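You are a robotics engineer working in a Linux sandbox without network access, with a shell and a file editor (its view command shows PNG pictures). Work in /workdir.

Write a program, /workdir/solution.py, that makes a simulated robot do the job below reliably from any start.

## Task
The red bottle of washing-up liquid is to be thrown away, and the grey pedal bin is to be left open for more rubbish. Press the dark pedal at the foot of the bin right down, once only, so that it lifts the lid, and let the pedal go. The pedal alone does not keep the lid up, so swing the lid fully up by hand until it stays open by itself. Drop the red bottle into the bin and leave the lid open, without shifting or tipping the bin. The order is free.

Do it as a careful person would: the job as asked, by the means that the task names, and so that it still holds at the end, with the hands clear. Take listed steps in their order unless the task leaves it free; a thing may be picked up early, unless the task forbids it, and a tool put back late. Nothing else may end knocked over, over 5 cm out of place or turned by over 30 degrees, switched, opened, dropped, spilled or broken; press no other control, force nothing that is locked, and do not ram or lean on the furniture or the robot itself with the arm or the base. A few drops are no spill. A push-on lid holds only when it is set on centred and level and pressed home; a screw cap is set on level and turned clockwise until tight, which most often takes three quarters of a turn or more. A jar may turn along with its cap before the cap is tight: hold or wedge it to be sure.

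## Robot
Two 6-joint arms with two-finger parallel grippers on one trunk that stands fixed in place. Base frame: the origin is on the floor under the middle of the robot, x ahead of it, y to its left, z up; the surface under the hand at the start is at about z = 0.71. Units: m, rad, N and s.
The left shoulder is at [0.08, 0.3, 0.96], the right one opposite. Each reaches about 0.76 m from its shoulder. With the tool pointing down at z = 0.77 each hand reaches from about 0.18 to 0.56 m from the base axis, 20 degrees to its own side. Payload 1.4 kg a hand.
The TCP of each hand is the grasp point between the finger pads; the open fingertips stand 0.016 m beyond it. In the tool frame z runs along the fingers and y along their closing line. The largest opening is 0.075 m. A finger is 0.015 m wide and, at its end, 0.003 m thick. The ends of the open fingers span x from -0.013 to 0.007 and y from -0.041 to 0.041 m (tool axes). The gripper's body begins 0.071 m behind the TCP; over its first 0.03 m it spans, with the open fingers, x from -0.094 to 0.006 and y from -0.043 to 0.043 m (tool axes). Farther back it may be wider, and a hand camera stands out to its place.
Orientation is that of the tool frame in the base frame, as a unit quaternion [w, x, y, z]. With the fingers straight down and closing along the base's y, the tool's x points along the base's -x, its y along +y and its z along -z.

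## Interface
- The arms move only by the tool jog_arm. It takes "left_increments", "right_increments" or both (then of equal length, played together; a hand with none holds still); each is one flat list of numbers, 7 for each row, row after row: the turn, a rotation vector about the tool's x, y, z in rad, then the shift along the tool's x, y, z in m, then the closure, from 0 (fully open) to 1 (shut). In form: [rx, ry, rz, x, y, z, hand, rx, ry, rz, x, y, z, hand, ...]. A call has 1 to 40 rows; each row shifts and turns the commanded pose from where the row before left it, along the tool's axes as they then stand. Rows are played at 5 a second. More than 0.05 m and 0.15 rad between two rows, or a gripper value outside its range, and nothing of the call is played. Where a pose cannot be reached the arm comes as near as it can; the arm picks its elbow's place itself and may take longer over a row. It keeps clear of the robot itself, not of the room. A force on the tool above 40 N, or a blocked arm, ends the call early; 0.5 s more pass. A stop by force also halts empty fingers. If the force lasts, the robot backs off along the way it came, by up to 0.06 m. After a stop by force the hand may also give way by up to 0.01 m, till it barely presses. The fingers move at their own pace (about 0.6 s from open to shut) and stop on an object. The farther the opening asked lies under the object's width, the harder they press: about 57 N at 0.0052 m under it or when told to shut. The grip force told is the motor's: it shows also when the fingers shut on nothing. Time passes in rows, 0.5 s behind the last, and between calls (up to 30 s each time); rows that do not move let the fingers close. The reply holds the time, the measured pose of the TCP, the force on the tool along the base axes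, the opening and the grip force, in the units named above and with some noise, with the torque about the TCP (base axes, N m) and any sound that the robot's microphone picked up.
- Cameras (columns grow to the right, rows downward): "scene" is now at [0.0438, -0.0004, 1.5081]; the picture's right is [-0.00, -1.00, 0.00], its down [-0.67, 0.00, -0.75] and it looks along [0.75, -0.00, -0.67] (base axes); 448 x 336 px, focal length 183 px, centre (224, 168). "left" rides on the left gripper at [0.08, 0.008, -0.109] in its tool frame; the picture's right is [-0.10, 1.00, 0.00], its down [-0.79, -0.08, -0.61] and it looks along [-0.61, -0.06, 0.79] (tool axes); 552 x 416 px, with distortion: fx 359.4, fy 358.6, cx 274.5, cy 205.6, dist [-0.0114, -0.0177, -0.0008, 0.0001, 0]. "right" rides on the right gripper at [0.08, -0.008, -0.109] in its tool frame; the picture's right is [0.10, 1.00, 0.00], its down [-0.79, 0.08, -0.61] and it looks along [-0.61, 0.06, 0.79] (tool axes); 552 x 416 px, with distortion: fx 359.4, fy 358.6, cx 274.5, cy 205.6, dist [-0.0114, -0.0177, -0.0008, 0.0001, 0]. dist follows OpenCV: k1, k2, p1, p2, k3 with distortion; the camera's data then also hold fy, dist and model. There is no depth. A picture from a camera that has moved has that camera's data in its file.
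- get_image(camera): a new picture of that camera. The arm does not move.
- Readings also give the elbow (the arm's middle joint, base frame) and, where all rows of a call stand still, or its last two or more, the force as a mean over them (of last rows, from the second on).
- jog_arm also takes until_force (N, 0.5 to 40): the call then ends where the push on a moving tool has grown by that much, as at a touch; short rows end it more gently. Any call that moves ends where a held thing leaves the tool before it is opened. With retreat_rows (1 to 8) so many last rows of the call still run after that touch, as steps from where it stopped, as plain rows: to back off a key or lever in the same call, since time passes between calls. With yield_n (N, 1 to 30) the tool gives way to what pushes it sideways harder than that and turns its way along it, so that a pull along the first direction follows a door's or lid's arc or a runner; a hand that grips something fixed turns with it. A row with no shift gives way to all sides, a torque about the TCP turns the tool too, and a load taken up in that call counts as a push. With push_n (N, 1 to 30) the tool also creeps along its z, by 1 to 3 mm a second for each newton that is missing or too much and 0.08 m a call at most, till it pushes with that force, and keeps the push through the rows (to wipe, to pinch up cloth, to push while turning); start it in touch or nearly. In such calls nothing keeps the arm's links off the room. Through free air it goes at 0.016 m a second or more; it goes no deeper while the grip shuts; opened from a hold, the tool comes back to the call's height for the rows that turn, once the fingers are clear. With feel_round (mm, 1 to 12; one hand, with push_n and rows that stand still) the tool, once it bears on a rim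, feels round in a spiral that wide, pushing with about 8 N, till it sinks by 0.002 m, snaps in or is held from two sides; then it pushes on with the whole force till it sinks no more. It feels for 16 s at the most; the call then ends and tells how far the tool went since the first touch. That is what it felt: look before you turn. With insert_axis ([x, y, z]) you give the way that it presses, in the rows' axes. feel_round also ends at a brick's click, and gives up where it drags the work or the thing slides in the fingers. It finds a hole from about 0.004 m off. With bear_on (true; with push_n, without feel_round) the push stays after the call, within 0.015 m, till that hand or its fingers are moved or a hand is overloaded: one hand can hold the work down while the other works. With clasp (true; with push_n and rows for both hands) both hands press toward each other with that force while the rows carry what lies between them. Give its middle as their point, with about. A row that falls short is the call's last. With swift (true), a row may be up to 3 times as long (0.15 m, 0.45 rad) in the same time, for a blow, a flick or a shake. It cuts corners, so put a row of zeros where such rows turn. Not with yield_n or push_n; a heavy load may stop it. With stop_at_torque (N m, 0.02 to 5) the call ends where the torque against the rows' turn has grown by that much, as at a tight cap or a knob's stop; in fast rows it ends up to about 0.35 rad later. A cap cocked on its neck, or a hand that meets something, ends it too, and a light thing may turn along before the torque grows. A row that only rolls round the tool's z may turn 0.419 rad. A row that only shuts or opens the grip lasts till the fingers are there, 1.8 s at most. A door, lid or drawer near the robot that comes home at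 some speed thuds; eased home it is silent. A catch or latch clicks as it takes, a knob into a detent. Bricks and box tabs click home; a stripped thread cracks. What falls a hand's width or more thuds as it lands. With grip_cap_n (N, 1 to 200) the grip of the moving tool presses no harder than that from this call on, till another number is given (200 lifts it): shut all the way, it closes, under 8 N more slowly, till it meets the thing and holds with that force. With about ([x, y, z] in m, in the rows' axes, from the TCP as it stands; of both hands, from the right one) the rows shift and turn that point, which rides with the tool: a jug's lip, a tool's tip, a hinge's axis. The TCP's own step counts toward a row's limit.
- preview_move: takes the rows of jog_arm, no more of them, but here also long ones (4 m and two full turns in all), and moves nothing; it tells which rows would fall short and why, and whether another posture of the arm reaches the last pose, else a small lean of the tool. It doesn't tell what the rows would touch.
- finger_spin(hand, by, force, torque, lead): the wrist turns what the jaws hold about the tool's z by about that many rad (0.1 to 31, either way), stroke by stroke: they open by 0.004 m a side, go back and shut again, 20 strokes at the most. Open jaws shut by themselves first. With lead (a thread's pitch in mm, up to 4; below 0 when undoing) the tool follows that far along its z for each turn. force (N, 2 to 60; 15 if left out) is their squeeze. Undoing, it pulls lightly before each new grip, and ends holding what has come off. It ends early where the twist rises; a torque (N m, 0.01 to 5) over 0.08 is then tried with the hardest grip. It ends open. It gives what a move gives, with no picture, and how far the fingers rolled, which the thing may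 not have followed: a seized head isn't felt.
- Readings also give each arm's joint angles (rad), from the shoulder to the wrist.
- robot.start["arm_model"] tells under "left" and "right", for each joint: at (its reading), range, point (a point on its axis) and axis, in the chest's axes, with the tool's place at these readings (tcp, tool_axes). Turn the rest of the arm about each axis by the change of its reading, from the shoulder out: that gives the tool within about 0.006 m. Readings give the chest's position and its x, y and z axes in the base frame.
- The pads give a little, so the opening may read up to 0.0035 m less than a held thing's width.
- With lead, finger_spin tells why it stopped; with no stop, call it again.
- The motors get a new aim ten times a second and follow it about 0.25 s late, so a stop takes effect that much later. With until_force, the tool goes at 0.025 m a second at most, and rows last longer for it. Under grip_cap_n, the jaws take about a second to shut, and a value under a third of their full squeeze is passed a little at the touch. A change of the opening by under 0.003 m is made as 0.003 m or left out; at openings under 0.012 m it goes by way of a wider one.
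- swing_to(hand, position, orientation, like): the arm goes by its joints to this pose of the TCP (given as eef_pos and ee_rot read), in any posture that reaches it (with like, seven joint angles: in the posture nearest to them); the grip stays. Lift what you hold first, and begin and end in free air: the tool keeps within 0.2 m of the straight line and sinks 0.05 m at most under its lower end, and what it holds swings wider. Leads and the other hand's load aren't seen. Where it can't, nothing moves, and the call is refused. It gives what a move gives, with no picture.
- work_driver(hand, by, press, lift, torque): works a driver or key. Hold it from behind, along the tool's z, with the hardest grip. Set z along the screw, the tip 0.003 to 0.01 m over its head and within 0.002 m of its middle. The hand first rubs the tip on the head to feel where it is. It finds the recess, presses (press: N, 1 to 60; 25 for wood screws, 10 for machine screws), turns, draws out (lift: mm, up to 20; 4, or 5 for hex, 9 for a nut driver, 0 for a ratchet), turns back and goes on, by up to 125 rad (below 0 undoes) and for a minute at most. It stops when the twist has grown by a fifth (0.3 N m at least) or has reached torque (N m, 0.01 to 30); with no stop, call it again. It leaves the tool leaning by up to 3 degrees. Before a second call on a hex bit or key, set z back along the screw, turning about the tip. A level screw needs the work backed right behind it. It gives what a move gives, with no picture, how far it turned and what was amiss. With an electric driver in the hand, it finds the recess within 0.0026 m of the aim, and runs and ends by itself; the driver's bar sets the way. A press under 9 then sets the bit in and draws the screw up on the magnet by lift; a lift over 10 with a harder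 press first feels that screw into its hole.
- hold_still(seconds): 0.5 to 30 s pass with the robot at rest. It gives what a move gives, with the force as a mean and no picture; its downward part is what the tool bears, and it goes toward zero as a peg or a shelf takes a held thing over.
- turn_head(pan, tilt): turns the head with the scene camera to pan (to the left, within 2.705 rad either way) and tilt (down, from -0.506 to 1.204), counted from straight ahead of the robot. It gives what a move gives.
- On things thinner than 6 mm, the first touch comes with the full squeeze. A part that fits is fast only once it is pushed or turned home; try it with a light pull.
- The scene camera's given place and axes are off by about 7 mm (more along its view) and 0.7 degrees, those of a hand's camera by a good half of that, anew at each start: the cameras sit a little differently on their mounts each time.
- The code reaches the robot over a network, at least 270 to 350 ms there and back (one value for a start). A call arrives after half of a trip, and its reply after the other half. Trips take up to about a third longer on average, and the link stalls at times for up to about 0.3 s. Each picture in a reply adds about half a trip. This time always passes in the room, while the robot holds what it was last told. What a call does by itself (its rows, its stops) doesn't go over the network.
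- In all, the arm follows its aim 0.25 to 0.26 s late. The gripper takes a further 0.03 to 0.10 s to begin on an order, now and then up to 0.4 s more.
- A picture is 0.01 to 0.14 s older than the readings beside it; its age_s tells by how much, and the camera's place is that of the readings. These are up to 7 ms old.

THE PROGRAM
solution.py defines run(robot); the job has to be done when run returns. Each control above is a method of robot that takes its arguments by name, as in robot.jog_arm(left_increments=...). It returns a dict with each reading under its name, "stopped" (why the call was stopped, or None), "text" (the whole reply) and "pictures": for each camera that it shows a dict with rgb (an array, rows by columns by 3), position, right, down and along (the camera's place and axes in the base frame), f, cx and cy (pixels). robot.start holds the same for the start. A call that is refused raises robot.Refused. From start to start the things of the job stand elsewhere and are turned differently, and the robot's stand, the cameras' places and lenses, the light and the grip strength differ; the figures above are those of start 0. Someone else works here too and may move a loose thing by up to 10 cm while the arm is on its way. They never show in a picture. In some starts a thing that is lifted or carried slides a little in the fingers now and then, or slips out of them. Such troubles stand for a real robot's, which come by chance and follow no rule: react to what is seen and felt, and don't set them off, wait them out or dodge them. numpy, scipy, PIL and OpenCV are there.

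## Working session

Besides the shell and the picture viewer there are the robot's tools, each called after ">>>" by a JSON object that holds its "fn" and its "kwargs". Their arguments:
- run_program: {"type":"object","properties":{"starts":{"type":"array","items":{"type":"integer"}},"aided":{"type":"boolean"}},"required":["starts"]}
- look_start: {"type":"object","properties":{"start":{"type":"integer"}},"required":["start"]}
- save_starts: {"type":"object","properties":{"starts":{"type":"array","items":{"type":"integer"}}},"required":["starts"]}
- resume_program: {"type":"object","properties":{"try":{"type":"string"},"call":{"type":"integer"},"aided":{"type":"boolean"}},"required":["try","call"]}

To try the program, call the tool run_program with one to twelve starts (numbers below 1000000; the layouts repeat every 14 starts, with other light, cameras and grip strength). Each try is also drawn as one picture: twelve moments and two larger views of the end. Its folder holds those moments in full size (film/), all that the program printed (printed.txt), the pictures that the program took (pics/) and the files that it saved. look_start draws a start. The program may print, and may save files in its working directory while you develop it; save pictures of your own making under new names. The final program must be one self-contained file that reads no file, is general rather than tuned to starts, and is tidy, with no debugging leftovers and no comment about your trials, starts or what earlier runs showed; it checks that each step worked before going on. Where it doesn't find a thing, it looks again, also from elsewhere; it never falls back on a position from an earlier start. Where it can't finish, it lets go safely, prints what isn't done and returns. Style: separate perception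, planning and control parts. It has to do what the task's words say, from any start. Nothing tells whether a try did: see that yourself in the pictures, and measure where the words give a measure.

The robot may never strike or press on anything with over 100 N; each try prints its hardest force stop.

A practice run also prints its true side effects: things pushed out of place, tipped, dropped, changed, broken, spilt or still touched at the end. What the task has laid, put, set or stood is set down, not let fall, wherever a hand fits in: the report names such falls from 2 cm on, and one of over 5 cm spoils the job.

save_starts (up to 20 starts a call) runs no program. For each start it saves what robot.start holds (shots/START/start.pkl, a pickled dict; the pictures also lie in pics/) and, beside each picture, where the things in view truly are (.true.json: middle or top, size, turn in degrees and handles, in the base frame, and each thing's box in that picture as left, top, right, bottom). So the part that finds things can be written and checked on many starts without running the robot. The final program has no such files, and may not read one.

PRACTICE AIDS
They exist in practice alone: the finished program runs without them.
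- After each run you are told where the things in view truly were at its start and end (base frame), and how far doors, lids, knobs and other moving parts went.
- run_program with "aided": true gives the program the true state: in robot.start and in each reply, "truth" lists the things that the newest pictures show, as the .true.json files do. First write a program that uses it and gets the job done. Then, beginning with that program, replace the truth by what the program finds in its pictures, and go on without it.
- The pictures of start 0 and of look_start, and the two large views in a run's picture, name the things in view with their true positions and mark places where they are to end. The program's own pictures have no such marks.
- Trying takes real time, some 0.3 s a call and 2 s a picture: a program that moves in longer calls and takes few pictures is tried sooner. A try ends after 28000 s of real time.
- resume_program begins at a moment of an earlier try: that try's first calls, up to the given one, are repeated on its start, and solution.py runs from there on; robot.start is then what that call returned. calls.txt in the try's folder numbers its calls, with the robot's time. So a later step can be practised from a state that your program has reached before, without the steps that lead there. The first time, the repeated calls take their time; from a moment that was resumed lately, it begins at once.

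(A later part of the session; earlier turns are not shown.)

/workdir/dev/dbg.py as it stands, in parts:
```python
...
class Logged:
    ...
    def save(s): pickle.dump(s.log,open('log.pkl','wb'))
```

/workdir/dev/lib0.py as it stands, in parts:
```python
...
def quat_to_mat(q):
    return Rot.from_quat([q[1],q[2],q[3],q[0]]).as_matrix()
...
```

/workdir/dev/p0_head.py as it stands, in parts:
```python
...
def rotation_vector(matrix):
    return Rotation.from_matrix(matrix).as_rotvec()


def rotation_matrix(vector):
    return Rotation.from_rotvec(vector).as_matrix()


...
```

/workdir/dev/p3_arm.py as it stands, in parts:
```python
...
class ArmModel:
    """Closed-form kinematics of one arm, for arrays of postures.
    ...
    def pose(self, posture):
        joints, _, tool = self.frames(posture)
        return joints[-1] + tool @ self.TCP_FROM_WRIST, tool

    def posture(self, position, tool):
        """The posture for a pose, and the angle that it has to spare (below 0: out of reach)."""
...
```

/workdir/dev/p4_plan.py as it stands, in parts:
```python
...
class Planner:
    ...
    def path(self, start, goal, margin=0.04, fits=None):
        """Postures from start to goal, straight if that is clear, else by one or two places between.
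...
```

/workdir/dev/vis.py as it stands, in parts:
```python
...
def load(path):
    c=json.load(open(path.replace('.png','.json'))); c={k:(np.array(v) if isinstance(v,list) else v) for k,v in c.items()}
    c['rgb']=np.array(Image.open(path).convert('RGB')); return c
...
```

>>> {"fn": "run_program", "kwargs": {"starts": [3,4], "aided": true}}

```text
start 3: the program ran to its end; ended at 180 s after 105 calls; force stops 0; side effects: washing up liquid is still touched; picture: runs/006_start3/film.png
truly, at the start (base frame, m): pedal middle [0.495, 0.0, 0.749], turned to -0.0 degrees (shut 0.0, open 6.0); pedal bin lid middle [0.6, -0.105, 1.073], turned to -0.0 degrees (shut 0.0, open 94.0); washing-up liquid middle [0.754, 0.206, 0.822], turned -151.0 degrees; pedal bin middle [0.601, -0.106, 0.882], turned -135.0 degrees; black tin lid middle [0.405, -0.313, 0.727], turned -135.0 degrees; black polish tin middle [0.405, -0.313, 0.719], turned -135.0 degrees; nail brush middle [0.329, -0.392, 0.727], turned -147.0 degrees; sponge middle [0.243, -0.476, 0.726]; sticker middle [0.624, -0.313, 0.71], turned -125.0 degrees; right desk drawer middle [0.227, -0.284, 0.615], slid to 0.0 (shut 0.0, open 0.26); yellow toothbrush middle [0.737, -0.262, 0.718], turned -25.0 degrees; left desk drawer middle [0.581, 0.07, 0.615], slid to 0.0 (shut 0.0, open 0.26); bar of soap middle [0.151, -0.575, 0.734], turned -135.0 degrees; soap dish middle [0.151, -0.575, 0.722], turned -135.0 degrees
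truly, at the end (base frame, m): pedal middle [0.51, -0.008, 0.749], turned to -0.0 degrees (shut 0.0, open 6.0); pedal bin lid middle [0.612, -0.117, 1.073], turned to -0.0 degrees (shut 0.0, open 94.0); washing-up liquid middle [0.771, 0.203, 0.875], turned -152.0 degrees; pedal bin middle [0.612, -0.118, 0.882], turned -137.0 degrees; nail brush middle [0.329, -0.392, 0.727], turned -147.0 degrees; black tin lid middle [0.405, -0.313, 0.727], turned -135.0 degrees; sponge middle [0.243, -0.476, 0.726]; black polish tin middle [0.405, -0.313, 0.719], turned -135.0 degrees; bar of soap middle [0.151, -0.575, 0.734], turned -135.0 degrees; right desk drawer middle [0.227, -0.284, 0.615], slid to 0.0 (shut 0.0, open 0.26); soap dish middle [0.151, -0.575, 0.722], turned -135.0 degrees; right trainer middle [0.919, -0.087, 0.758], turned -74.0 degrees; left desk drawer middle [0.581, 0.07, 0.615], slid to 0.0 (shut 0.0, open 0.26); sticker middle [0.624, -0.313, 0.71], turned -125.0 degrees
truly, parts that move: pedal turns from 0 (shut) to 6 (open) degrees: -0 at the start, -0 to 1.5 on the way, -0 at the end; pedal bin lid turns from 0 (shut) to 94 (open) degrees: -0 at the start, -0 to 15.8 on the way, -0 at the end; right desk drawer slides from 0 (shut) to 260 (open) mm: 0 at the start, 0 to 0 on the way, 0 at the end; left desk drawer slides from 0 (shut) to 260 (open) mm: 0 at the start, 0 to 0 on the way, 0 at the end
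   1.2688] err [-4  0  3] F [-7.8 -3.1 -4.4] w 0.0  | ped 1.4 lid 14.3 bin ([0.612, -0.118], -137.0, 0) bot ([0.754, 0.206, 0.822], -151.0, 0) 
back r 122.1 [ 0.5583 -0.1336  1.2229] err [ 3  1 -4] F [4.  2.  1.4] w 0.0  | ped 1.3 lid 13.5 bin ([0.613, -0.118], -137.0, 0) bot ([0.754, 0.206, 0.822], -151.0, 0) 
release l 128.9 [0.4774 0.0136 0.7684] err [ 0  1 -5] F [ 1.7 -1.  -2.1] w 0.0  | ped -0.0 lid -0.0 bin ([0.612, -0.118], -137.0, 0) bot ([0.754, 0.206, 0.822], -151.0, 0) thud
travel r 135.1 [ 0.2729 -0.3308  0.9792] err [ 3 -1 -1] F [3.  0.3 1. ] w 0.0  | ped -0.0 lid -0.0 bin ([0.612, -0.118], -137.0, 0) bot ([0.754, 0.206, 0.822], -151.0, 0) 
travel l 139.9 [0.2717 0.3291 0.9806] err [ 2 -1  1] F [2.5 0.2 1.2] w 0.0  | ped -0.0 lid -0.0 bin ([0.612, -0.118], -137.0, 0) bot ([0.754, 0.206, 0.822], -151.0, 0) 
Bottle(foot=array([0.754, 0.206, 0.71 ]), tip=array([0.754, 0.206, 0.935]))
travel l 146.1 [0.6638 0.22   0.9648] err [-4  2  2] F [-5.1  2.3 -0.4] w 0.075  | ped -0.0 lid -0.0 bin ([0.612, -0.118], -137.0, 0) bot ([0.754, 0.206, 0.822], -151.0, 0) 
pre l 146.1 [0.6638 0.22   0.9648] err [-4  2  2] F [-5.1  2.3 -0.4] w 0.075  | ped -0.0 lid -0.0 bin ([0.612, -0.118], -137.0, 0) bot ([0.754, 0.206, 0.822], -151.0, 0) 
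at l 157.1 [0.7584 0.2053 0.9182] err [-1  1 11] F [-0.6  0.2  1.5] w 0.075  | ped -0.0 lid -0.0 bin ([0.612, -0.118], -137.0, 0) bot ([0.754, 0.206, 0.822], -151.0, 0) 
shut l 158.5 [0.7595 0.2052 0.9176] err [ 1  1 10] F [ 2.4 -0.2  1.3] w 0.0296  | ped -0.0 lid -0.0 bin ([0.612, -0.118], -137.0, 0) bot ([0.754, 0.206, 0.823], -151.0, 0) 
52.9
lift l 162.6 [0.7462 0.2072 0.9178] err [-13   3 -40] F [-4.8  1.2 -1.9] w 0.0296  | ped -0.0 lid -0.0 bin ([0.612, -0.118], -137.0, 0) bot ([0.744, 0.207, 0.823], -151.0, 0) 
pitch20 l 167.3 [0.7447 0.2073 0.9205] err [-14   3 -67] F [10.3 -1.1 -3.3] w 0.0296  | ped -0.0 lid -0.0 bin ([0.612, -0.118], -137.0, 0) bot ([0.741, 0.208, 0.823], -152.0, 2) 
pitch10 l 171.2 [0.7412 0.208  0.9222] err [-18   4 -95] F [ 8.8 -0.8 -6. ] w 0.0296  | ped -0.0 lid -0.0 bin ([0.612, -0.118], -137.0, 0) bot ([0.744, 0.207, 0.824], -152.0, 5) 
pitch0 l 174.9 [0.7453 0.2072 0.9428] err [ -14    3 -105] F [ 8.1 -0.8 -6.1] w 0.0296  | ped -0.0 lid -0.0 bin ([0.612, -0.118], -137.0, 0) bot ([0.762, 0.204, 0.847], -151.0, 14) 
pitch-10 l 178.5 [0.7528 0.2057 0.9709] err [  -6    1 -107] F [ 6.3 -0.6 -6. ] w 0.0296  | ped -0.0 lid -0.0 bin ([0.612, -0.118], -137.0, 0) bot ([0.771, 0.203, 0.875], -152.0, 15)

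start 4: the program ran to its end; ended at 174 s after 99 calls; force stops 0; side effects: washing up liquid is still touched; picture: runs/006_start4/film.png
truly, at the start (base frame, m): pedal middle [0.4, -0.1, 0.749], turned to -0.0 degrees (shut 0.0, open 6.0); pedal bin lid middle [0.549, -0.1, 1.073], turned to -0.0 degrees (shut 0.0, open 94.0); washing-up liquid middle [0.466, 0.152, 0.822], turned -112.0 degrees; pedal bin middle [0.55, -0.1, 0.882], turned -90.0 degrees; black tin lid middle [0.558, -0.385, 0.727], turned -90.0 degrees; black polish tin middle [0.558, -0.385, 0.719], turned -90.0 degrees; nail brush middle [0.56, -0.495, 0.727], turned -102.0 degrees; right desk drawer middle [0.411, -0.49, 0.615], slid to 0.0 (shut 0.0, open 0.26); sticker middle [0.712, -0.23, 0.71], turned -80.0 degrees; sponge middle [0.558, -0.615, 0.726]; left desk drawer middle [0.411, 0.01, 0.615], slid to 0.0 (shut 0.0, open 0.26); right trainer middle [0.762, 0.139, 0.758], turned -29.0 degrees; yellow toothbrush middle [0.757, -0.114, 0.718], turned 20.0 degrees
truly, at the end (base frame, m): pedal middle [0.4, -0.1, 0.749], turned to -0.0 degrees (shut 0.0, open 6.0); pedal bin lid middle [0.687, -0.1, 1.185], turned to 89.0 degrees (shut 0.0, open 94.0); washing-up liquid middle [0.494, 0.14, 0.932], turned -113.0 degrees; pedal bin middle [0.55, -0.1, 0.882], turned -90.0 degrees; black tin lid middle [0.558, -0.385, 0.727], turned -90.0 degrees; black polish tin middle [0.558, -0.385, 0.719], turned -90.0 degrees; right trainer middle [0.762, 0.139, 0.758], turned -29.0 degrees; nail brush middle [0.56, -0.495, 0.727], turned -102.0 degrees; right desk drawer middle [0.411, -0.49, 0.615], slid to 0.0 (shut 0.0, open 0.26); left desk drawer middle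 [0.411, 0.01, 0.615], slid to 0.0 (shut 0.0, open 0.26)
truly, parts that move: pedal turns from 0 (shut) to 6 (open) degrees: -0 at the start, -0 to 6.5 on the way, -0 at the end; pedal bin lid turns from 0 (shut) to 94 (open) degrees: -0 at the start, -0 to 89 on the way, 89 at the end; right desk drawer slides from 0 (shut) to 260 (open) mm: 0 at the start, 0 to 0 on the way, 0 at the end; left desk drawer slides from 0 (shut) to 260 (open) mm: 0 at the start, 0 to 0 on the way, 0 at the end
 ([0.466, 0.152, 0.822], -112.0, 0) 
push90 r 108.9 [ 0.6531 -0.0989  1.2708] err [-4  2  5] F [-3.1  0.1 -2. ] w 0.0  | ped 6.5 lid 88.7 bin ([0.55, -0.1], -90.0, 0) bot ([0.466, 0.152, 0.822], -112.0, 0) 
back r 117.1 [ 0.5404 -0.0982  1.2222] err [ 3  3 -5] F [4.  1.6 1.7] w 0.0  | ped 6.5 lid 89.0 bin ([0.55, -0.1], -90.0, 0) bot ([0.466, 0.152, 0.822], -112.0, 0) 
release l 124.0 [ 0.3818 -0.0882  0.7924] err [ -2   3 -10] F [ 0.  -0.4 -2.2] w 0.0  | ped -0.0 lid 89.0 bin ([0.55, -0.1], -90.0, 0) bot ([0.466, 0.152, 0.822], -112.0, 0) 
travel r 129.4 [ 0.2723 -0.329   0.9819] err [2 1 2] F [0.1 1.4 0.9] w 0.0  | ped -0.0 lid 89.0 bin ([0.55, -0.1], -90.0, 0) bot ([0.466, 0.152, 0.822], -112.0, 0) 
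travel l 135.2 [0.2693 0.3295 0.9772] err [-1 -1 -3] F [-0.8 -0.6 -1.5] w 0.0  | ped -0.0 lid 89.0 bin ([0.55, -0.1], -90.0, 0) bot ([0.466, 0.152, 0.822], -112.0, 0) 
Bottle(foot=array([0.466, 0.152, 0.71 ]), tip=array([0.466, 0.152, 0.935]))
travel l 140.5 [0.3847 0.1823 0.9633] err [0 1 0] F [ 2.6 -0.4  1.5] w 0.0747  | ped -0.0 lid 89.0 bin ([0.55, -0.1], -90.0, 0) bot ([0.466, 0.152, 0.822], -112.0, 0) 
pre l 140.5 [0.3847 0.1823 0.9633] err [0 1 0] F [ 2.6 -0.4  1.5] w 0.0747  | ped -0.0 lid 89.0 bin ([0.55, -0.1], -90.0, 0) bot ([0.466, 0.152, 0.822], -112.0, 0) 
at l 150.3 [0.4705 0.1502 0.9203] err [-3  1  1] F [-3.   1.6  0.3] w 0.0747  | ped -0.0 lid 89.0 bin ([0.55, -0.1], -90.0, 0) bot ([0.466, 0.152, 0.822], -112.0, 0) 
shut l 152.0 [0.4713 0.1499 0.9206] err [-2  1  1] F [-3.3  1.6 -0.1] w 0.0295  | ped -0.0 lid 89.0 bin ([0.55, -0.1], -90.0, 0) bot ([0.466, 0.153, 0.823], -112.0, 0) 
59.3
lift l 156.7 [0.453  0.1565 0.9285] err [-20   7 -41] F [ 0.4 -0.  -8.1] w 0.0295  | ped -0.0 lid 89.0 bin ([0.55, -0.1], -90.0, 0) bot ([0.438, 0.163, 0.83], -112.0, 5) 
pitch20 l 161.5 [0.456  0.1552 0.9551] err [-17   6 -45] F [ 3.7 -1.  -4.5] w 0.0295  | ped -0.0 lid 89.0 bin ([0.55, -0.1], -90.0, 0) bot ([0.455, 0.157, 0.855], -112.0, 3) 
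pitch10 l 165.2 [0.458  0.1545 0.9766] err [-15   5 -53] F [ 3.3 -1.1 -4.6] w 0.0295  | ped -0.0 lid 89.0 bin ([0.55, -0.1], -90.0, 0) bot ([0.471, 0.15, 0.877], -112.0, 12) 
pitch0 l 169.1 [0.4627 0.1526 1.0006] err [-11   3 -59] F [ 3.7 -1.  -4.8] w 0.0291  | ped -0.0 lid 89.0 bin ([0.55, -0.1], -90.0, 0) bot ([0.481, 0.146, 0.9], -112.0, 15) 
pitch-10 l 172.8 [0.4686 0.1502 1.0316] err [ -5   1 -58] F [ 0.8  0.3 -2.8] w 0.0291  | ped -0.0 lid 89.0 bin ([0.55, -0.1], -90.0, 0) bot ([0.494, 0.14, 0.932], -113.0, 19)
```

```bash
cd /workdir; sed 's/ bot (.*) / /' runs/006_start3/printed.txt | head -18; echo; sed 's/ bot (.*) / /' runs/006_start4/printed.txt | head -27; cat > dev/logs.py <<'E'
import pickle,numpy as np
from PIL import Image, ImageDraw
def loadlog(run): return pickle.load(open(f'/workdir/runs/{run}/log.pkl','rb'))
def pics(run):
    out=[]
    for i,(n,kw,d) in enumerate(loadlog(run)):
        for c,p in (d.get('pictures') or {}).items(): out.append((i,kw.get('tag',''),c,p,d))
    return out
def sheet(items,cols,w,out='/workdir/pics/a.png'):
    h=int(w*items[0][1].shape[0]/items[0][1].shape[1]); W=Image.new('RGB',(cols*w,((len(items)+cols-1)//cols)*h))
    for i,(t,a) in enumerate(items):
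        im=Image.fromarray(a).resize((w,h),Image.BICUBIC); ImageDraw.Draw(im).text((3,3),t,fill=(255,255,0)); W.paste(im,((i%cols)*w,(i//cols)*h))
    W.save(out)
E
python3 - <<'E'
import sys; sys.path.insert(0,'dev')
from logs import *
it=[]
for r in('006_start3','006_start4'):
    it+=[(f'{r} {t}',p['rgb']) for i,t,c,p,d in pics(r) if c=='left' and t in('far','hover','near','pre','pre2','at','shut','tilt')]
sheet(it,4,440)
E
```

```text
travel l 8.9 [0.4413 0.0412 0.8702] err [2 1 5] F [0.2 0.3 2.3] w 0.0  | ped -0.0 lid -0.0 bin ([0.601, -0.106], -135.0, 0) 
near l 17.6 [0.4803 0.0115 0.7916] err [ 2 -1  7] F [ 1.4 -0.9  1.4] w 0.0  | ped -0.0 lid -0.0 bin ([0.601, -0.106], -135.0, 0) 
press l 19.5 [0.4803 0.0111 0.7848] err [ 2 -1  7] F [0.8 0.6 2. ] w 0.0  | ped -0.0 lid -0.0 bin ([0.601, -0.106], -135.0, 0) 
press l 21.1 [0.48   0.0114 0.7779] err [ 2 -1  7] F [1.1 0.4 3.8] w 0.0  | ped -0.0 lid -0.0 bin ([0.601, -0.106], -135.0, 0) 
press l 22.6 [0.4798 0.0114 0.771 ] err [ 2 -1  7] F [ 0.8 -0.1  3.8] w 0.0  | ped -0.0 lid -0.0 bin ([0.601, -0.106], -135.0, 0) 
press l 24.0 [0.4816 0.0104 0.7664] err [ 4 -2  9] F [-0.8  0.8  4.1] w 0.0  | ped 0.0 lid -0.0 bin ([0.601, -0.106], -135.0, 0) 
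press l 25.5 [0.4854 0.0078 0.7658] err [ 8 -4 16] F [-4.5  2.9  5.2] w 0.0  | ped 0.0 lid -0.0 bin ([0.601, -0.106], -135.0, 0) 
press l 26.9 [0.4905 0.0056 0.7654] err [13 -7 22] F [-1.6  0.9  4.5] w 0.0  | ped 0.0 lid -0.0 bin ([0.601, -0.106], -135.0, 0) 
press l 28.3 [0.4949 0.0024 0.7648] err [ 17 -10  29] F [-2.5  1.   6.9] w 0.0  | ped 0.0 lid -0.0 bin ([0.601, -0.106], -135.0, 0) 
press l 29.7 [ 0.4988 -0.0004  0.7644] err [ 21 -13  35] F [-1.9  1.4  6.9] w 0.0  | ped 0.0 lid -0.0 bin ([0.601, -0.106], -135.0, 0) 
press l 31.2 [ 0.5028 -0.0033  0.7636] err [ 25 -15  42] F [-3.4  2.8  7.5] w 0.0  | ped 0.0 lid -0.0 bin ([0.601, -0.106], -135.0, 0) 
press l 32.6 [ 0.5073 -0.0066  0.7632] err [ 29 -19  48] F [-1.7  2.7  8.2] w 0.0  | ped 0.0 lid -0.0 bin ([0.601, -0.106], -135.0, 0) 
press l 34.1 [ 0.509  -0.0076  0.7618] err [ 31 -20  54] F [-5.1  2.4 11. ] w 0.0  | ped 0.0 lid -0.0 bin ([0.601, -0.106], -135.0, 0) 
press l 35.5 [ 0.5098 -0.0083  0.7612] err [ 32 -20  60] F [-10.2   6.8  15.2] w 0.0  | ped 0.0 lid 0.0 bin ([0.602, -0.107], -135.0, 0) 
press l 36.9 [ 0.5148 -0.0099  0.7599] err [ 37 -22  66] F [-10.2   7.1  16.5] w 0.0  | ped 0.0 lid 0.3 bin ([0.605, -0.11], -136.0, 0) 
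press l 38.4 [ 0.5185 -0.0118  0.7585] err [ 41 -24  71] F [-10.6   8.   16.6] w 0.0  | ped 0.2 lid 2.1 bin ([0.607, -0.112], -136.0, 0) 
press l 40.0 [ 0.5224 -0.0136  0.7569] err [ 45 -26  77] F [-10.6   8.1  17.8] w 0.0  | ped 0.5 lid 4.8 bin ([0.61, -0.115], -137.0, 0) 
press l 41.5 [ 0.5249 -0.015   0.7536] err [ 47 -27  81] F [-9.8  7.4 17.4] w 0.0  | ped 1.2 lid 13.1 bin ([0.612, -0.117], -137.0, 0) 

travel l 10.7 [ 0.354  -0.0647  0.8756] err [0 3 1] F [-1.6  4.5  0.5] w 0.0  | ped -0.0 lid -0.0 bin ([0.55, -0.1], -90.0, 0) 
near l 18.1 [ 0.385  -0.0948  0.793 ] err [ 1 -3  7] F [-1.  -0.6  2.7] w 0.0  | ped -0.0 lid -0.0 bin ([0.55, -0.1], -90.0, 0) 
press l 20.2 [ 0.3844 -0.0939  0.7854] err [ 0 -2  6] F [-1.4 -0.7  1.2] w 0.0  | ped -0.0 lid -0.0 bin ([0.55, -0.1], -90.0, 0) 
press l 21.7 [ 0.3847 -0.0948  0.7794] err [ 0 -3  7] F [-1.   0.5  2. ] w 0.0  | ped -0.0 lid -0.0 bin ([0.55, -0.1], -90.0, 0) 
press l 23.1 [ 0.3851 -0.0947  0.7743] err [ 1 -3  9] F [-1.   1.4  2.8] w 0.0  | ped 0.0 lid -0.0 bin ([0.55, -0.1], -90.0, 0) 
press l 24.6 [ 0.3859 -0.0959  0.7741] err [ 2 -4 16] F [-2.7  1.5  4.8] w 0.0  | ped 0.0 lid -0.0 bin ([0.55, -0.1], -90.0, 0) 
press l 26.1 [ 0.3876 -0.0974  0.7734] err [ 3 -6 22] F [-4.7  5.1  9. ] w 0.0  | ped 0.0 lid -0.0 bin ([0.55, -0.1], -90.0, 0) 
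press l 27.6 [ 0.3889 -0.0991  0.7728] err [ 5 -8 29] F [-5.3  5.6  9.9] w 0.0  | ped 0.0 lid -0.0 bin ([0.55, -0.1], -90.0, 0) 
press l 29.1 [ 0.3915 -0.1018  0.7721] err [  7 -10  35] F [-8.6  8.7 14.5] w 0.0  | ped 0.0 lid -0.0 bin ([0.55, -0.1], -90.0, 0) 
press l 30.6 [ 0.3943 -0.1041  0.7716] err [ 10 -13  41] F [-6.7  7.4 15.4] w 0.0  | ped 0.0 lid 0.3 bin ([0.55, -0.1], -90.0, 0) 
press l 32.1 [ 0.3959 -0.106   0.7691] err [ 12 -14  46] F [-7.2  5.5 16. ] w 0.0  | ped 0.6 lid 6.3 bin ([0.55, -0.1], -90.0, 0) 
press l 33.6 [ 0.3967 -0.1065  0.7626] err [ 12 -15  46] F [-7.2  6.6 16.3] w 0.0  | ped 2.1 lid 22.2 bin ([0.55, -0.1], -90.0, 0) 
press l 35.1 [ 0.3968 -0.1065  0.7499] err [ 13 -15  41] F [-6.5  5.5 13.5] w 0.0  | ped 5.2 lid 54.8 bin ([0.55, -0.1], -90.0, 0) click
press l 36.5 [ 0.3973 -0.1066  0.7443] err [ 13 -15  42] F [-7.7  8.1 14.5] w 0.0  | ped 6.5 lid 68.2 bin ([0.55, -0.1], -90.0, 0) 
[-0.21   0.    -0.002] 0.026596102178010655
travel r 42.9 [ 0.5246 -0.1019  1.2167] err [-1 -1 -1] F [-2.1 -2.3 -0.7] w 0.0  | ped 6.5 lid 68.2 bin ([0.55, -0.1], -90.0, 0) 
push74 r 47.8 [ 0.5955 -0.1013  1.2589] err [-4  0  1] F [-5.7 -1.5 -4. ] w 0.0  | ped 6.5 lid 72.6 bin ([0.55, -0.1], -90.0, 0) 
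back r 54.6 [ 0.54   -0.0995  1.2216] err [ 3  1 -5] F [3.8 1.3 1.7] w 0.0  | ped 6.5 lid 68.2 bin ([0.55, -0.1], -90.0, 0) 
push78 r 59.1 [ 0.6102 -0.1006  1.2623] err [-3  0  1] F [-5.2 -1.9 -3.7] w 0.0  | ped 6.5 lid 76.6 bin ([0.55, -0.1], -90.0, 0) 
back r 66.0 [ 0.5404 -0.0992  1.2213] err [ 3  2 -6] F [4.  1.7 1.9] w 0.0  | ped 6.5 lid 76.6 bin ([0.55, -0.1], -90.0, 0) 
push81 r 70.6 [ 0.6203 -0.1     1.266 ] err [-4  1  3] F [-6.1 -1.2 -3.7] w 0.0  | ped 6.5 lid 79.4 bin ([0.55, -0.1], -90.0, 0) 
back r 77.9 [ 0.5405 -0.1     1.2223] err [ 3  1 -5] F [3.8 1.5 1.8] w 0.0  | ped 6.5 lid 79.4 bin ([0.55, -0.1], -90.0, 0) 
push84 r 82.9 [ 0.6307 -0.1     1.2685] err [-5  1  4] F [-5.6 -1.7 -3.4] w 0.0  | ped 6.5 lid 82.5 bin ([0.55, -0.1], -90.0, 0) 
back r 90.6 [ 0.5405 -0.0987  1.2222] err [ 3  2 -5] F [4.  1.6 1.7] w 0.0  | ped 6.5 lid 82.5 bin ([0.55, -0.1], -90.0, 0) 
push87 r 95.6 [ 0.6415 -0.0999  1.2703] err [-5  1  4] F [-6.1 -2.7 -4.6] w 0.0  | ped 6.5 lid 85.5 bin ([0.55, -0.1], -90.0, 0) 
back r 103.5 [ 0.5398 -0.0986  1.2229] err [ 3  2 -4] F [3.9 1.7 1.6] w 0.0  | ped 6.5 lid 85.6 bin ([0.55, -0.1], -90.0, 0) 
push90 r 108.9 [ 0.6531 -0.0989  1.2708] err [-4  2  5] F [-3.1  0.1 -2. ] w 0.0  | ped 6.5 lid 88.7 bin ([0.55, -0.1], -90.0, 0) 
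```

View /workdir/pics/a.png

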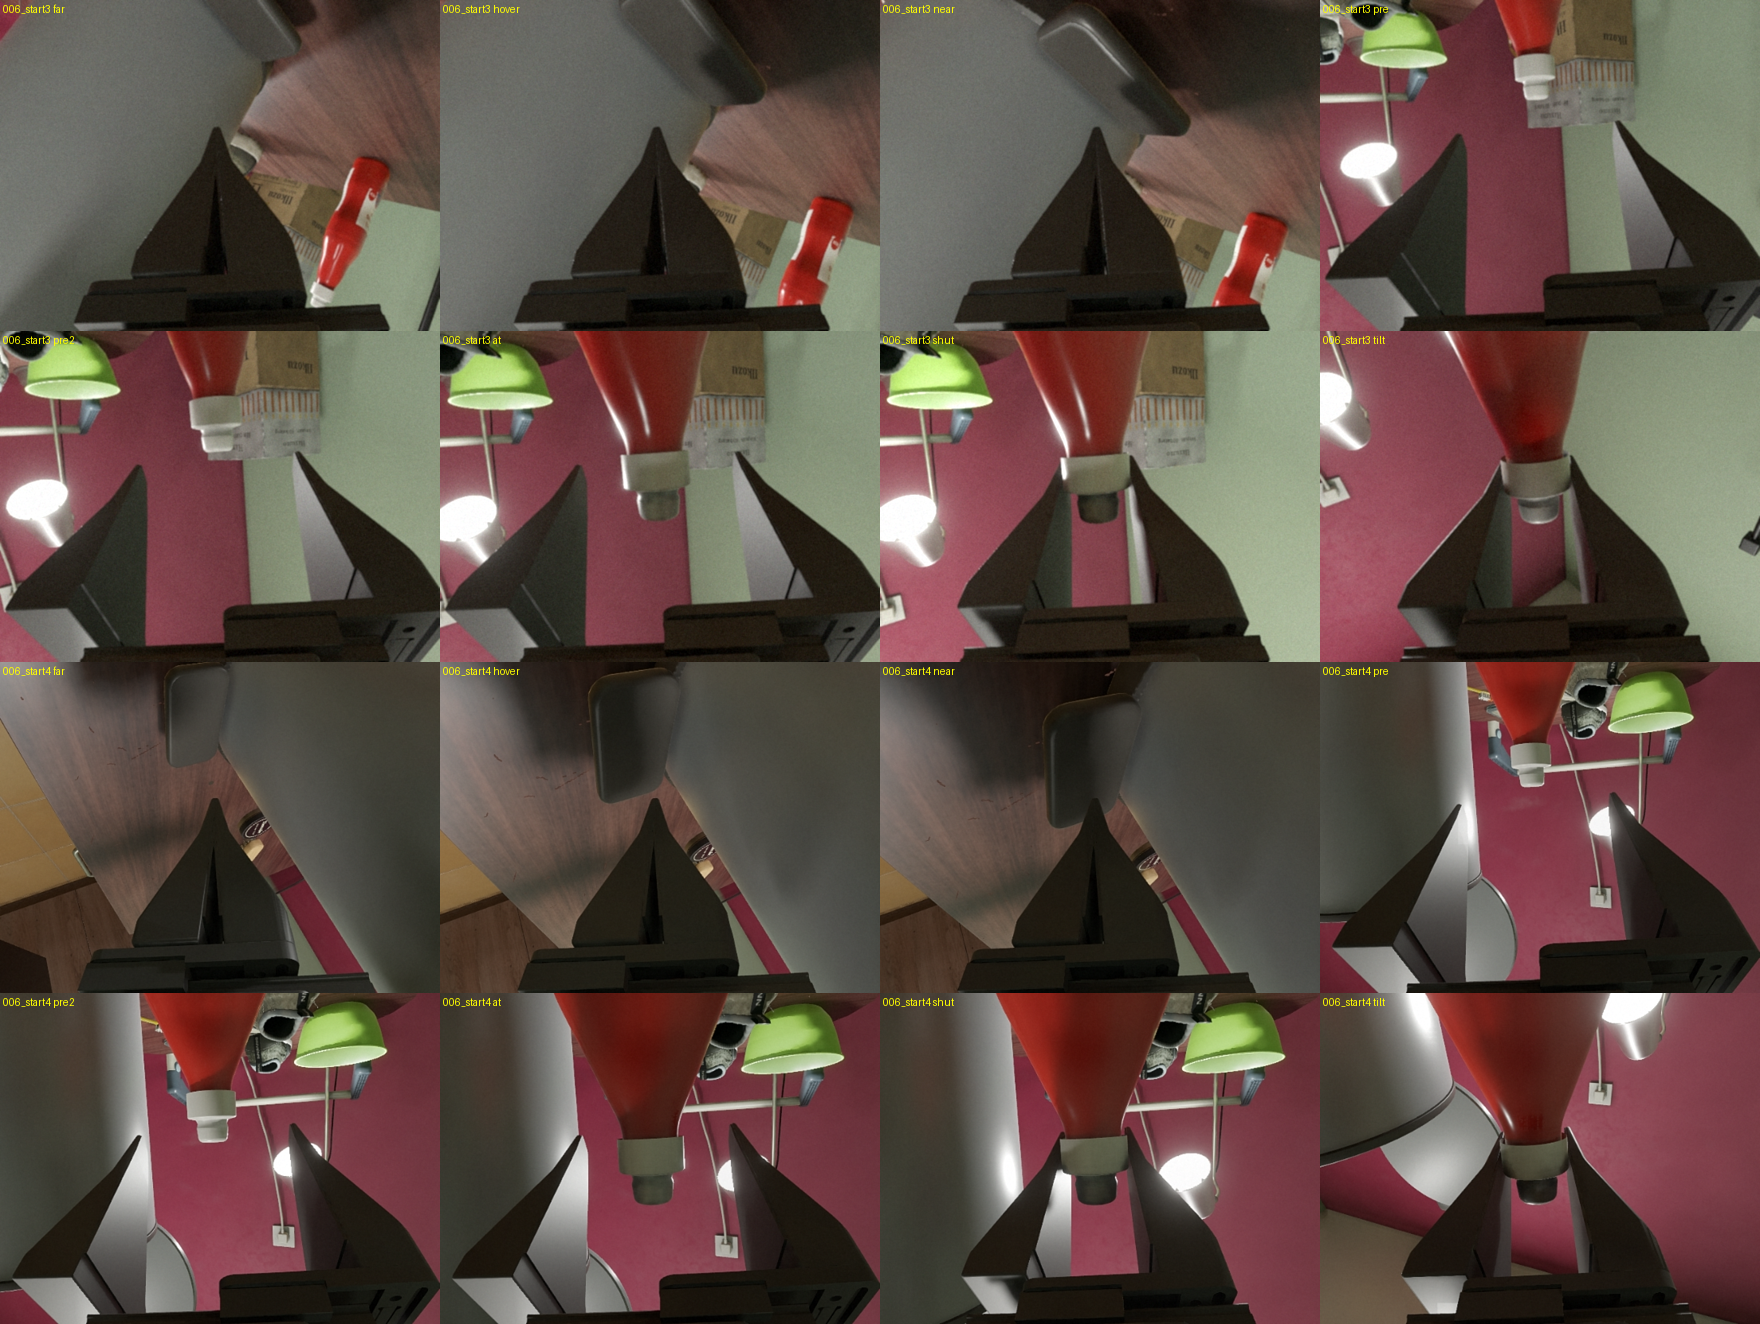

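```bash
cd /workdir; cat > dev/t_stiff.py <<'E'
import sys; sys.path.insert(0,'dev')
from t_plan import *
from logs import *
def jac(m,q,off=np.zeros(3)):
    p,R=m.pose(q); J=np.zeros((6,6))
    for i in range(6):
        d=np.zeros(6); d[i]=1e-5; p2,R2=m.pose(q+d); J[:3,i]=(p2+R2@off-p-R@off)/1e-5; J[3:,i]=rotation_vector(R2@R.T)/1e-5
    return J
if __name__=='__main__':
  for run in sys.argv[1:]:
    log=loadlog(run); st=log[0][2]
    for side in('left','right'):
        m=ArmModel(st,side); p=np.array(st[side+'_eef_pos']); R=quat_to_mat(st[side+'_ee_rot']); D=[];T=[]
        for n,kw,d in log[1:]:
            if n=='jog_arm' and side+'_increments' in kw:
                for r in np.reshape(kw[side+'_increments'],(-1,7)): p=p+R@r[3:6]; R=R@rotation_matrix(r[:3])
                qc=m.posture(p,R)[0]; q=m.posture(np.array(d[side+'_eef_pos']),quat_to_mat(d[side+'_ee_rot']))[0]
                tau=jac(m,q).T@np.r_[d.get(side+'_mean force',d[side+'_ft_force']),d[side+'_ft_torque']]
                D.append(q-qc);T.append(tau)
                if side=='left' and d['t']>146 and side+'_mean force' in d: print(d['t'],(q-qc),tau,d[side+'_mean force'])
        D=np.array(D);T=np.array(T)
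        k=(D*T).sum(0)/(D*D).sum(0); print(run,side,'kp',k,'res',(T-k*D).std(0),'median |tau|',np.median(np.abs(T),0))
E
python3 dev/t_stiff.py 006_start3 006_start4
```

```text
157.1 [ 0.    -0.024  0.014 -0.001  0.001  0.006] [ 0.036 -0.995 -0.565 -0.178 -0.01   0.07 ] [-0.61, 0.22, 1.5]
158.5 [ 0.001 -0.015 -0.     0.002  0.001  0.001] [ 0.064 -0.862 -0.769 -0.473 -0.004  0.005] [2.44, -0.21, 1.34]
162.6 [ 0.002  0.003  0.092 -0.017 -0.001  0.002] [0.376 1.288 1.191 0.977 0.123 0.056] [-4.78, 1.18, -1.9]
167.3 [0.001 0.036 0.09  0.009 0.002 0.003] [ 0.177  1.832 -0.302 -0.892  0.045  0.024] [10.27, -1.13, -3.29]
171.2 [0.001 0.066 0.077 0.066 0.002 0.001] [0.299 3.722 1.086 0.15  0.073 0.013] [8.85, -0.77, -5.96]
174.9 [ 0.001  0.071  0.073  0.091 -0.001  0.001] [0.162 4.196 1.605 0.793 0.025 0.025] [8.1, -0.83, -6.11]
178.5 [0.    0.07  0.071 0.102 0.001 0.001] [ 0.203  4.391  2.108  1.281  0.068 -0.004] [6.32, -0.61, -6.01]
006_start3 left kp [38.832 63.985 16.468  9.447 17.476 12.171] res [0.305 0.746 0.905 0.694 0.125 0.042] median |tau| [0.189 1.639 1.08  0.731 0.105 0.051]
006_start3 right kp [-92.051  18.277  36.312 -15.706  92.557  29.662] res [0.479 0.345 0.5   0.306 0.5   0.077] median |tau| [0.442 0.24  0.734 0.19  0.846 0.162]
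150.3 [-0.001 -0.011  0.004  0.013  0.     0.002] [0.152 0.019 0.921 0.492 0.055 0.067] [-3.05, 1.58, 0.28]
152.0 [-0.001 -0.009  0.003  0.01  -0.001  0.004] [0.16  0.07  1.023 0.486 0.075 0.04 ] [-3.29, 1.59, -0.08]
156.7 [-0.001  0.039  0.031  0.074  0.     0.005] [0.025 3.046 2.867 1.077 0.009 0.015] [0.35, -0.04, -8.09]
161.5 [-0.001  0.04   0.014  0.11  -0.     0.005] [0.136 1.816 0.866 0.277 0.065 0.064] [3.7, -0.96, -4.5]
165.2 [-0.001  0.039  0.019  0.128 -0.     0.001] [ 0.001  2.054  1.264  0.661 -0.026 -0.014] [3.3, -1.13, -4.6]
169.1 [-0.001  0.039  0.022  0.142 -0.002  0.003] [ 0.133  2.338  1.488  0.952  0.049 -0.002] [3.74, -1.04, -4.8]
172.8 [-0.003  0.026  0.019  0.16   0.001  0.005] [0.229 1.461 1.386 0.893 0.089 0.075] [0.79, 0.27, -2.77]
006_start4 left kp [40.466 64.985 85.912  6.789 13.919  7.079] res [0.273 0.65  0.539 0.467 0.133 0.042] median |tau| [0.209 1.118 1.002 0.62  0.1   0.039]
006_start4 right kp [ 16.094   4.393  78.74  -47.793  32.824  10.667] res [0.248 0.256 0.397 0.344 0.236 0.036] median |tau| [0.125 0.26  0.911 0.429 0.329 0.07 ]
```

```bash
cd /workdir; python3 - <<'E'
import sys; sys.path.insert(0,'dev')
from logs import *
import cv2
it=[]
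def feat(rgb):
    l=np.log(cv2.GaussianBlur(rgb.astype(np.float32),(0,0),1.0)+8)
    a=l[...,0]-l[...,1]
    return np.clip(128+a*300,0,255).astype(np.uint8)
def g(rgb): return (255*(rgb/255.)**0.55).astype(np.uint8)
P=[p['rgb'] for r in('006_start3','006_start4') for i,t,c,p,d in pics(r) if c=='left' and t in('near',)]
P.append(np.array(Image.open('runs/005_start0/pics/007_left.png').convert('RGB')))
it=[('',g(p[:260,100:500])) for p in P]+[('',np.dstack([feat(p)[:260,100:500]]*3)) for p in P]
Q=[p['rgb'][60:220,190:320] for i,t,c,p,d in pics('006_start4') if c=='scene' and t in('pressed','open')]+[p['rgb'][60:220,190:320] for i,t,c,p,d in pics('006_start4') if c=='scene' and t in('back','push')][-2:]
sheet(it,3,600,'pics/a.png'); sheet([('',g(q)) for q in Q],4,450,'pics/b.png')
a=Image.open('pics/a.png');b=Image.open('pics/b.png');W=Image.new('RGB',(1800,a.height+b.height));W.paste(a,(0,0));W.paste(b,(0,a.height));W.save('pics/a.png')
E
```

```text
(no output)
```

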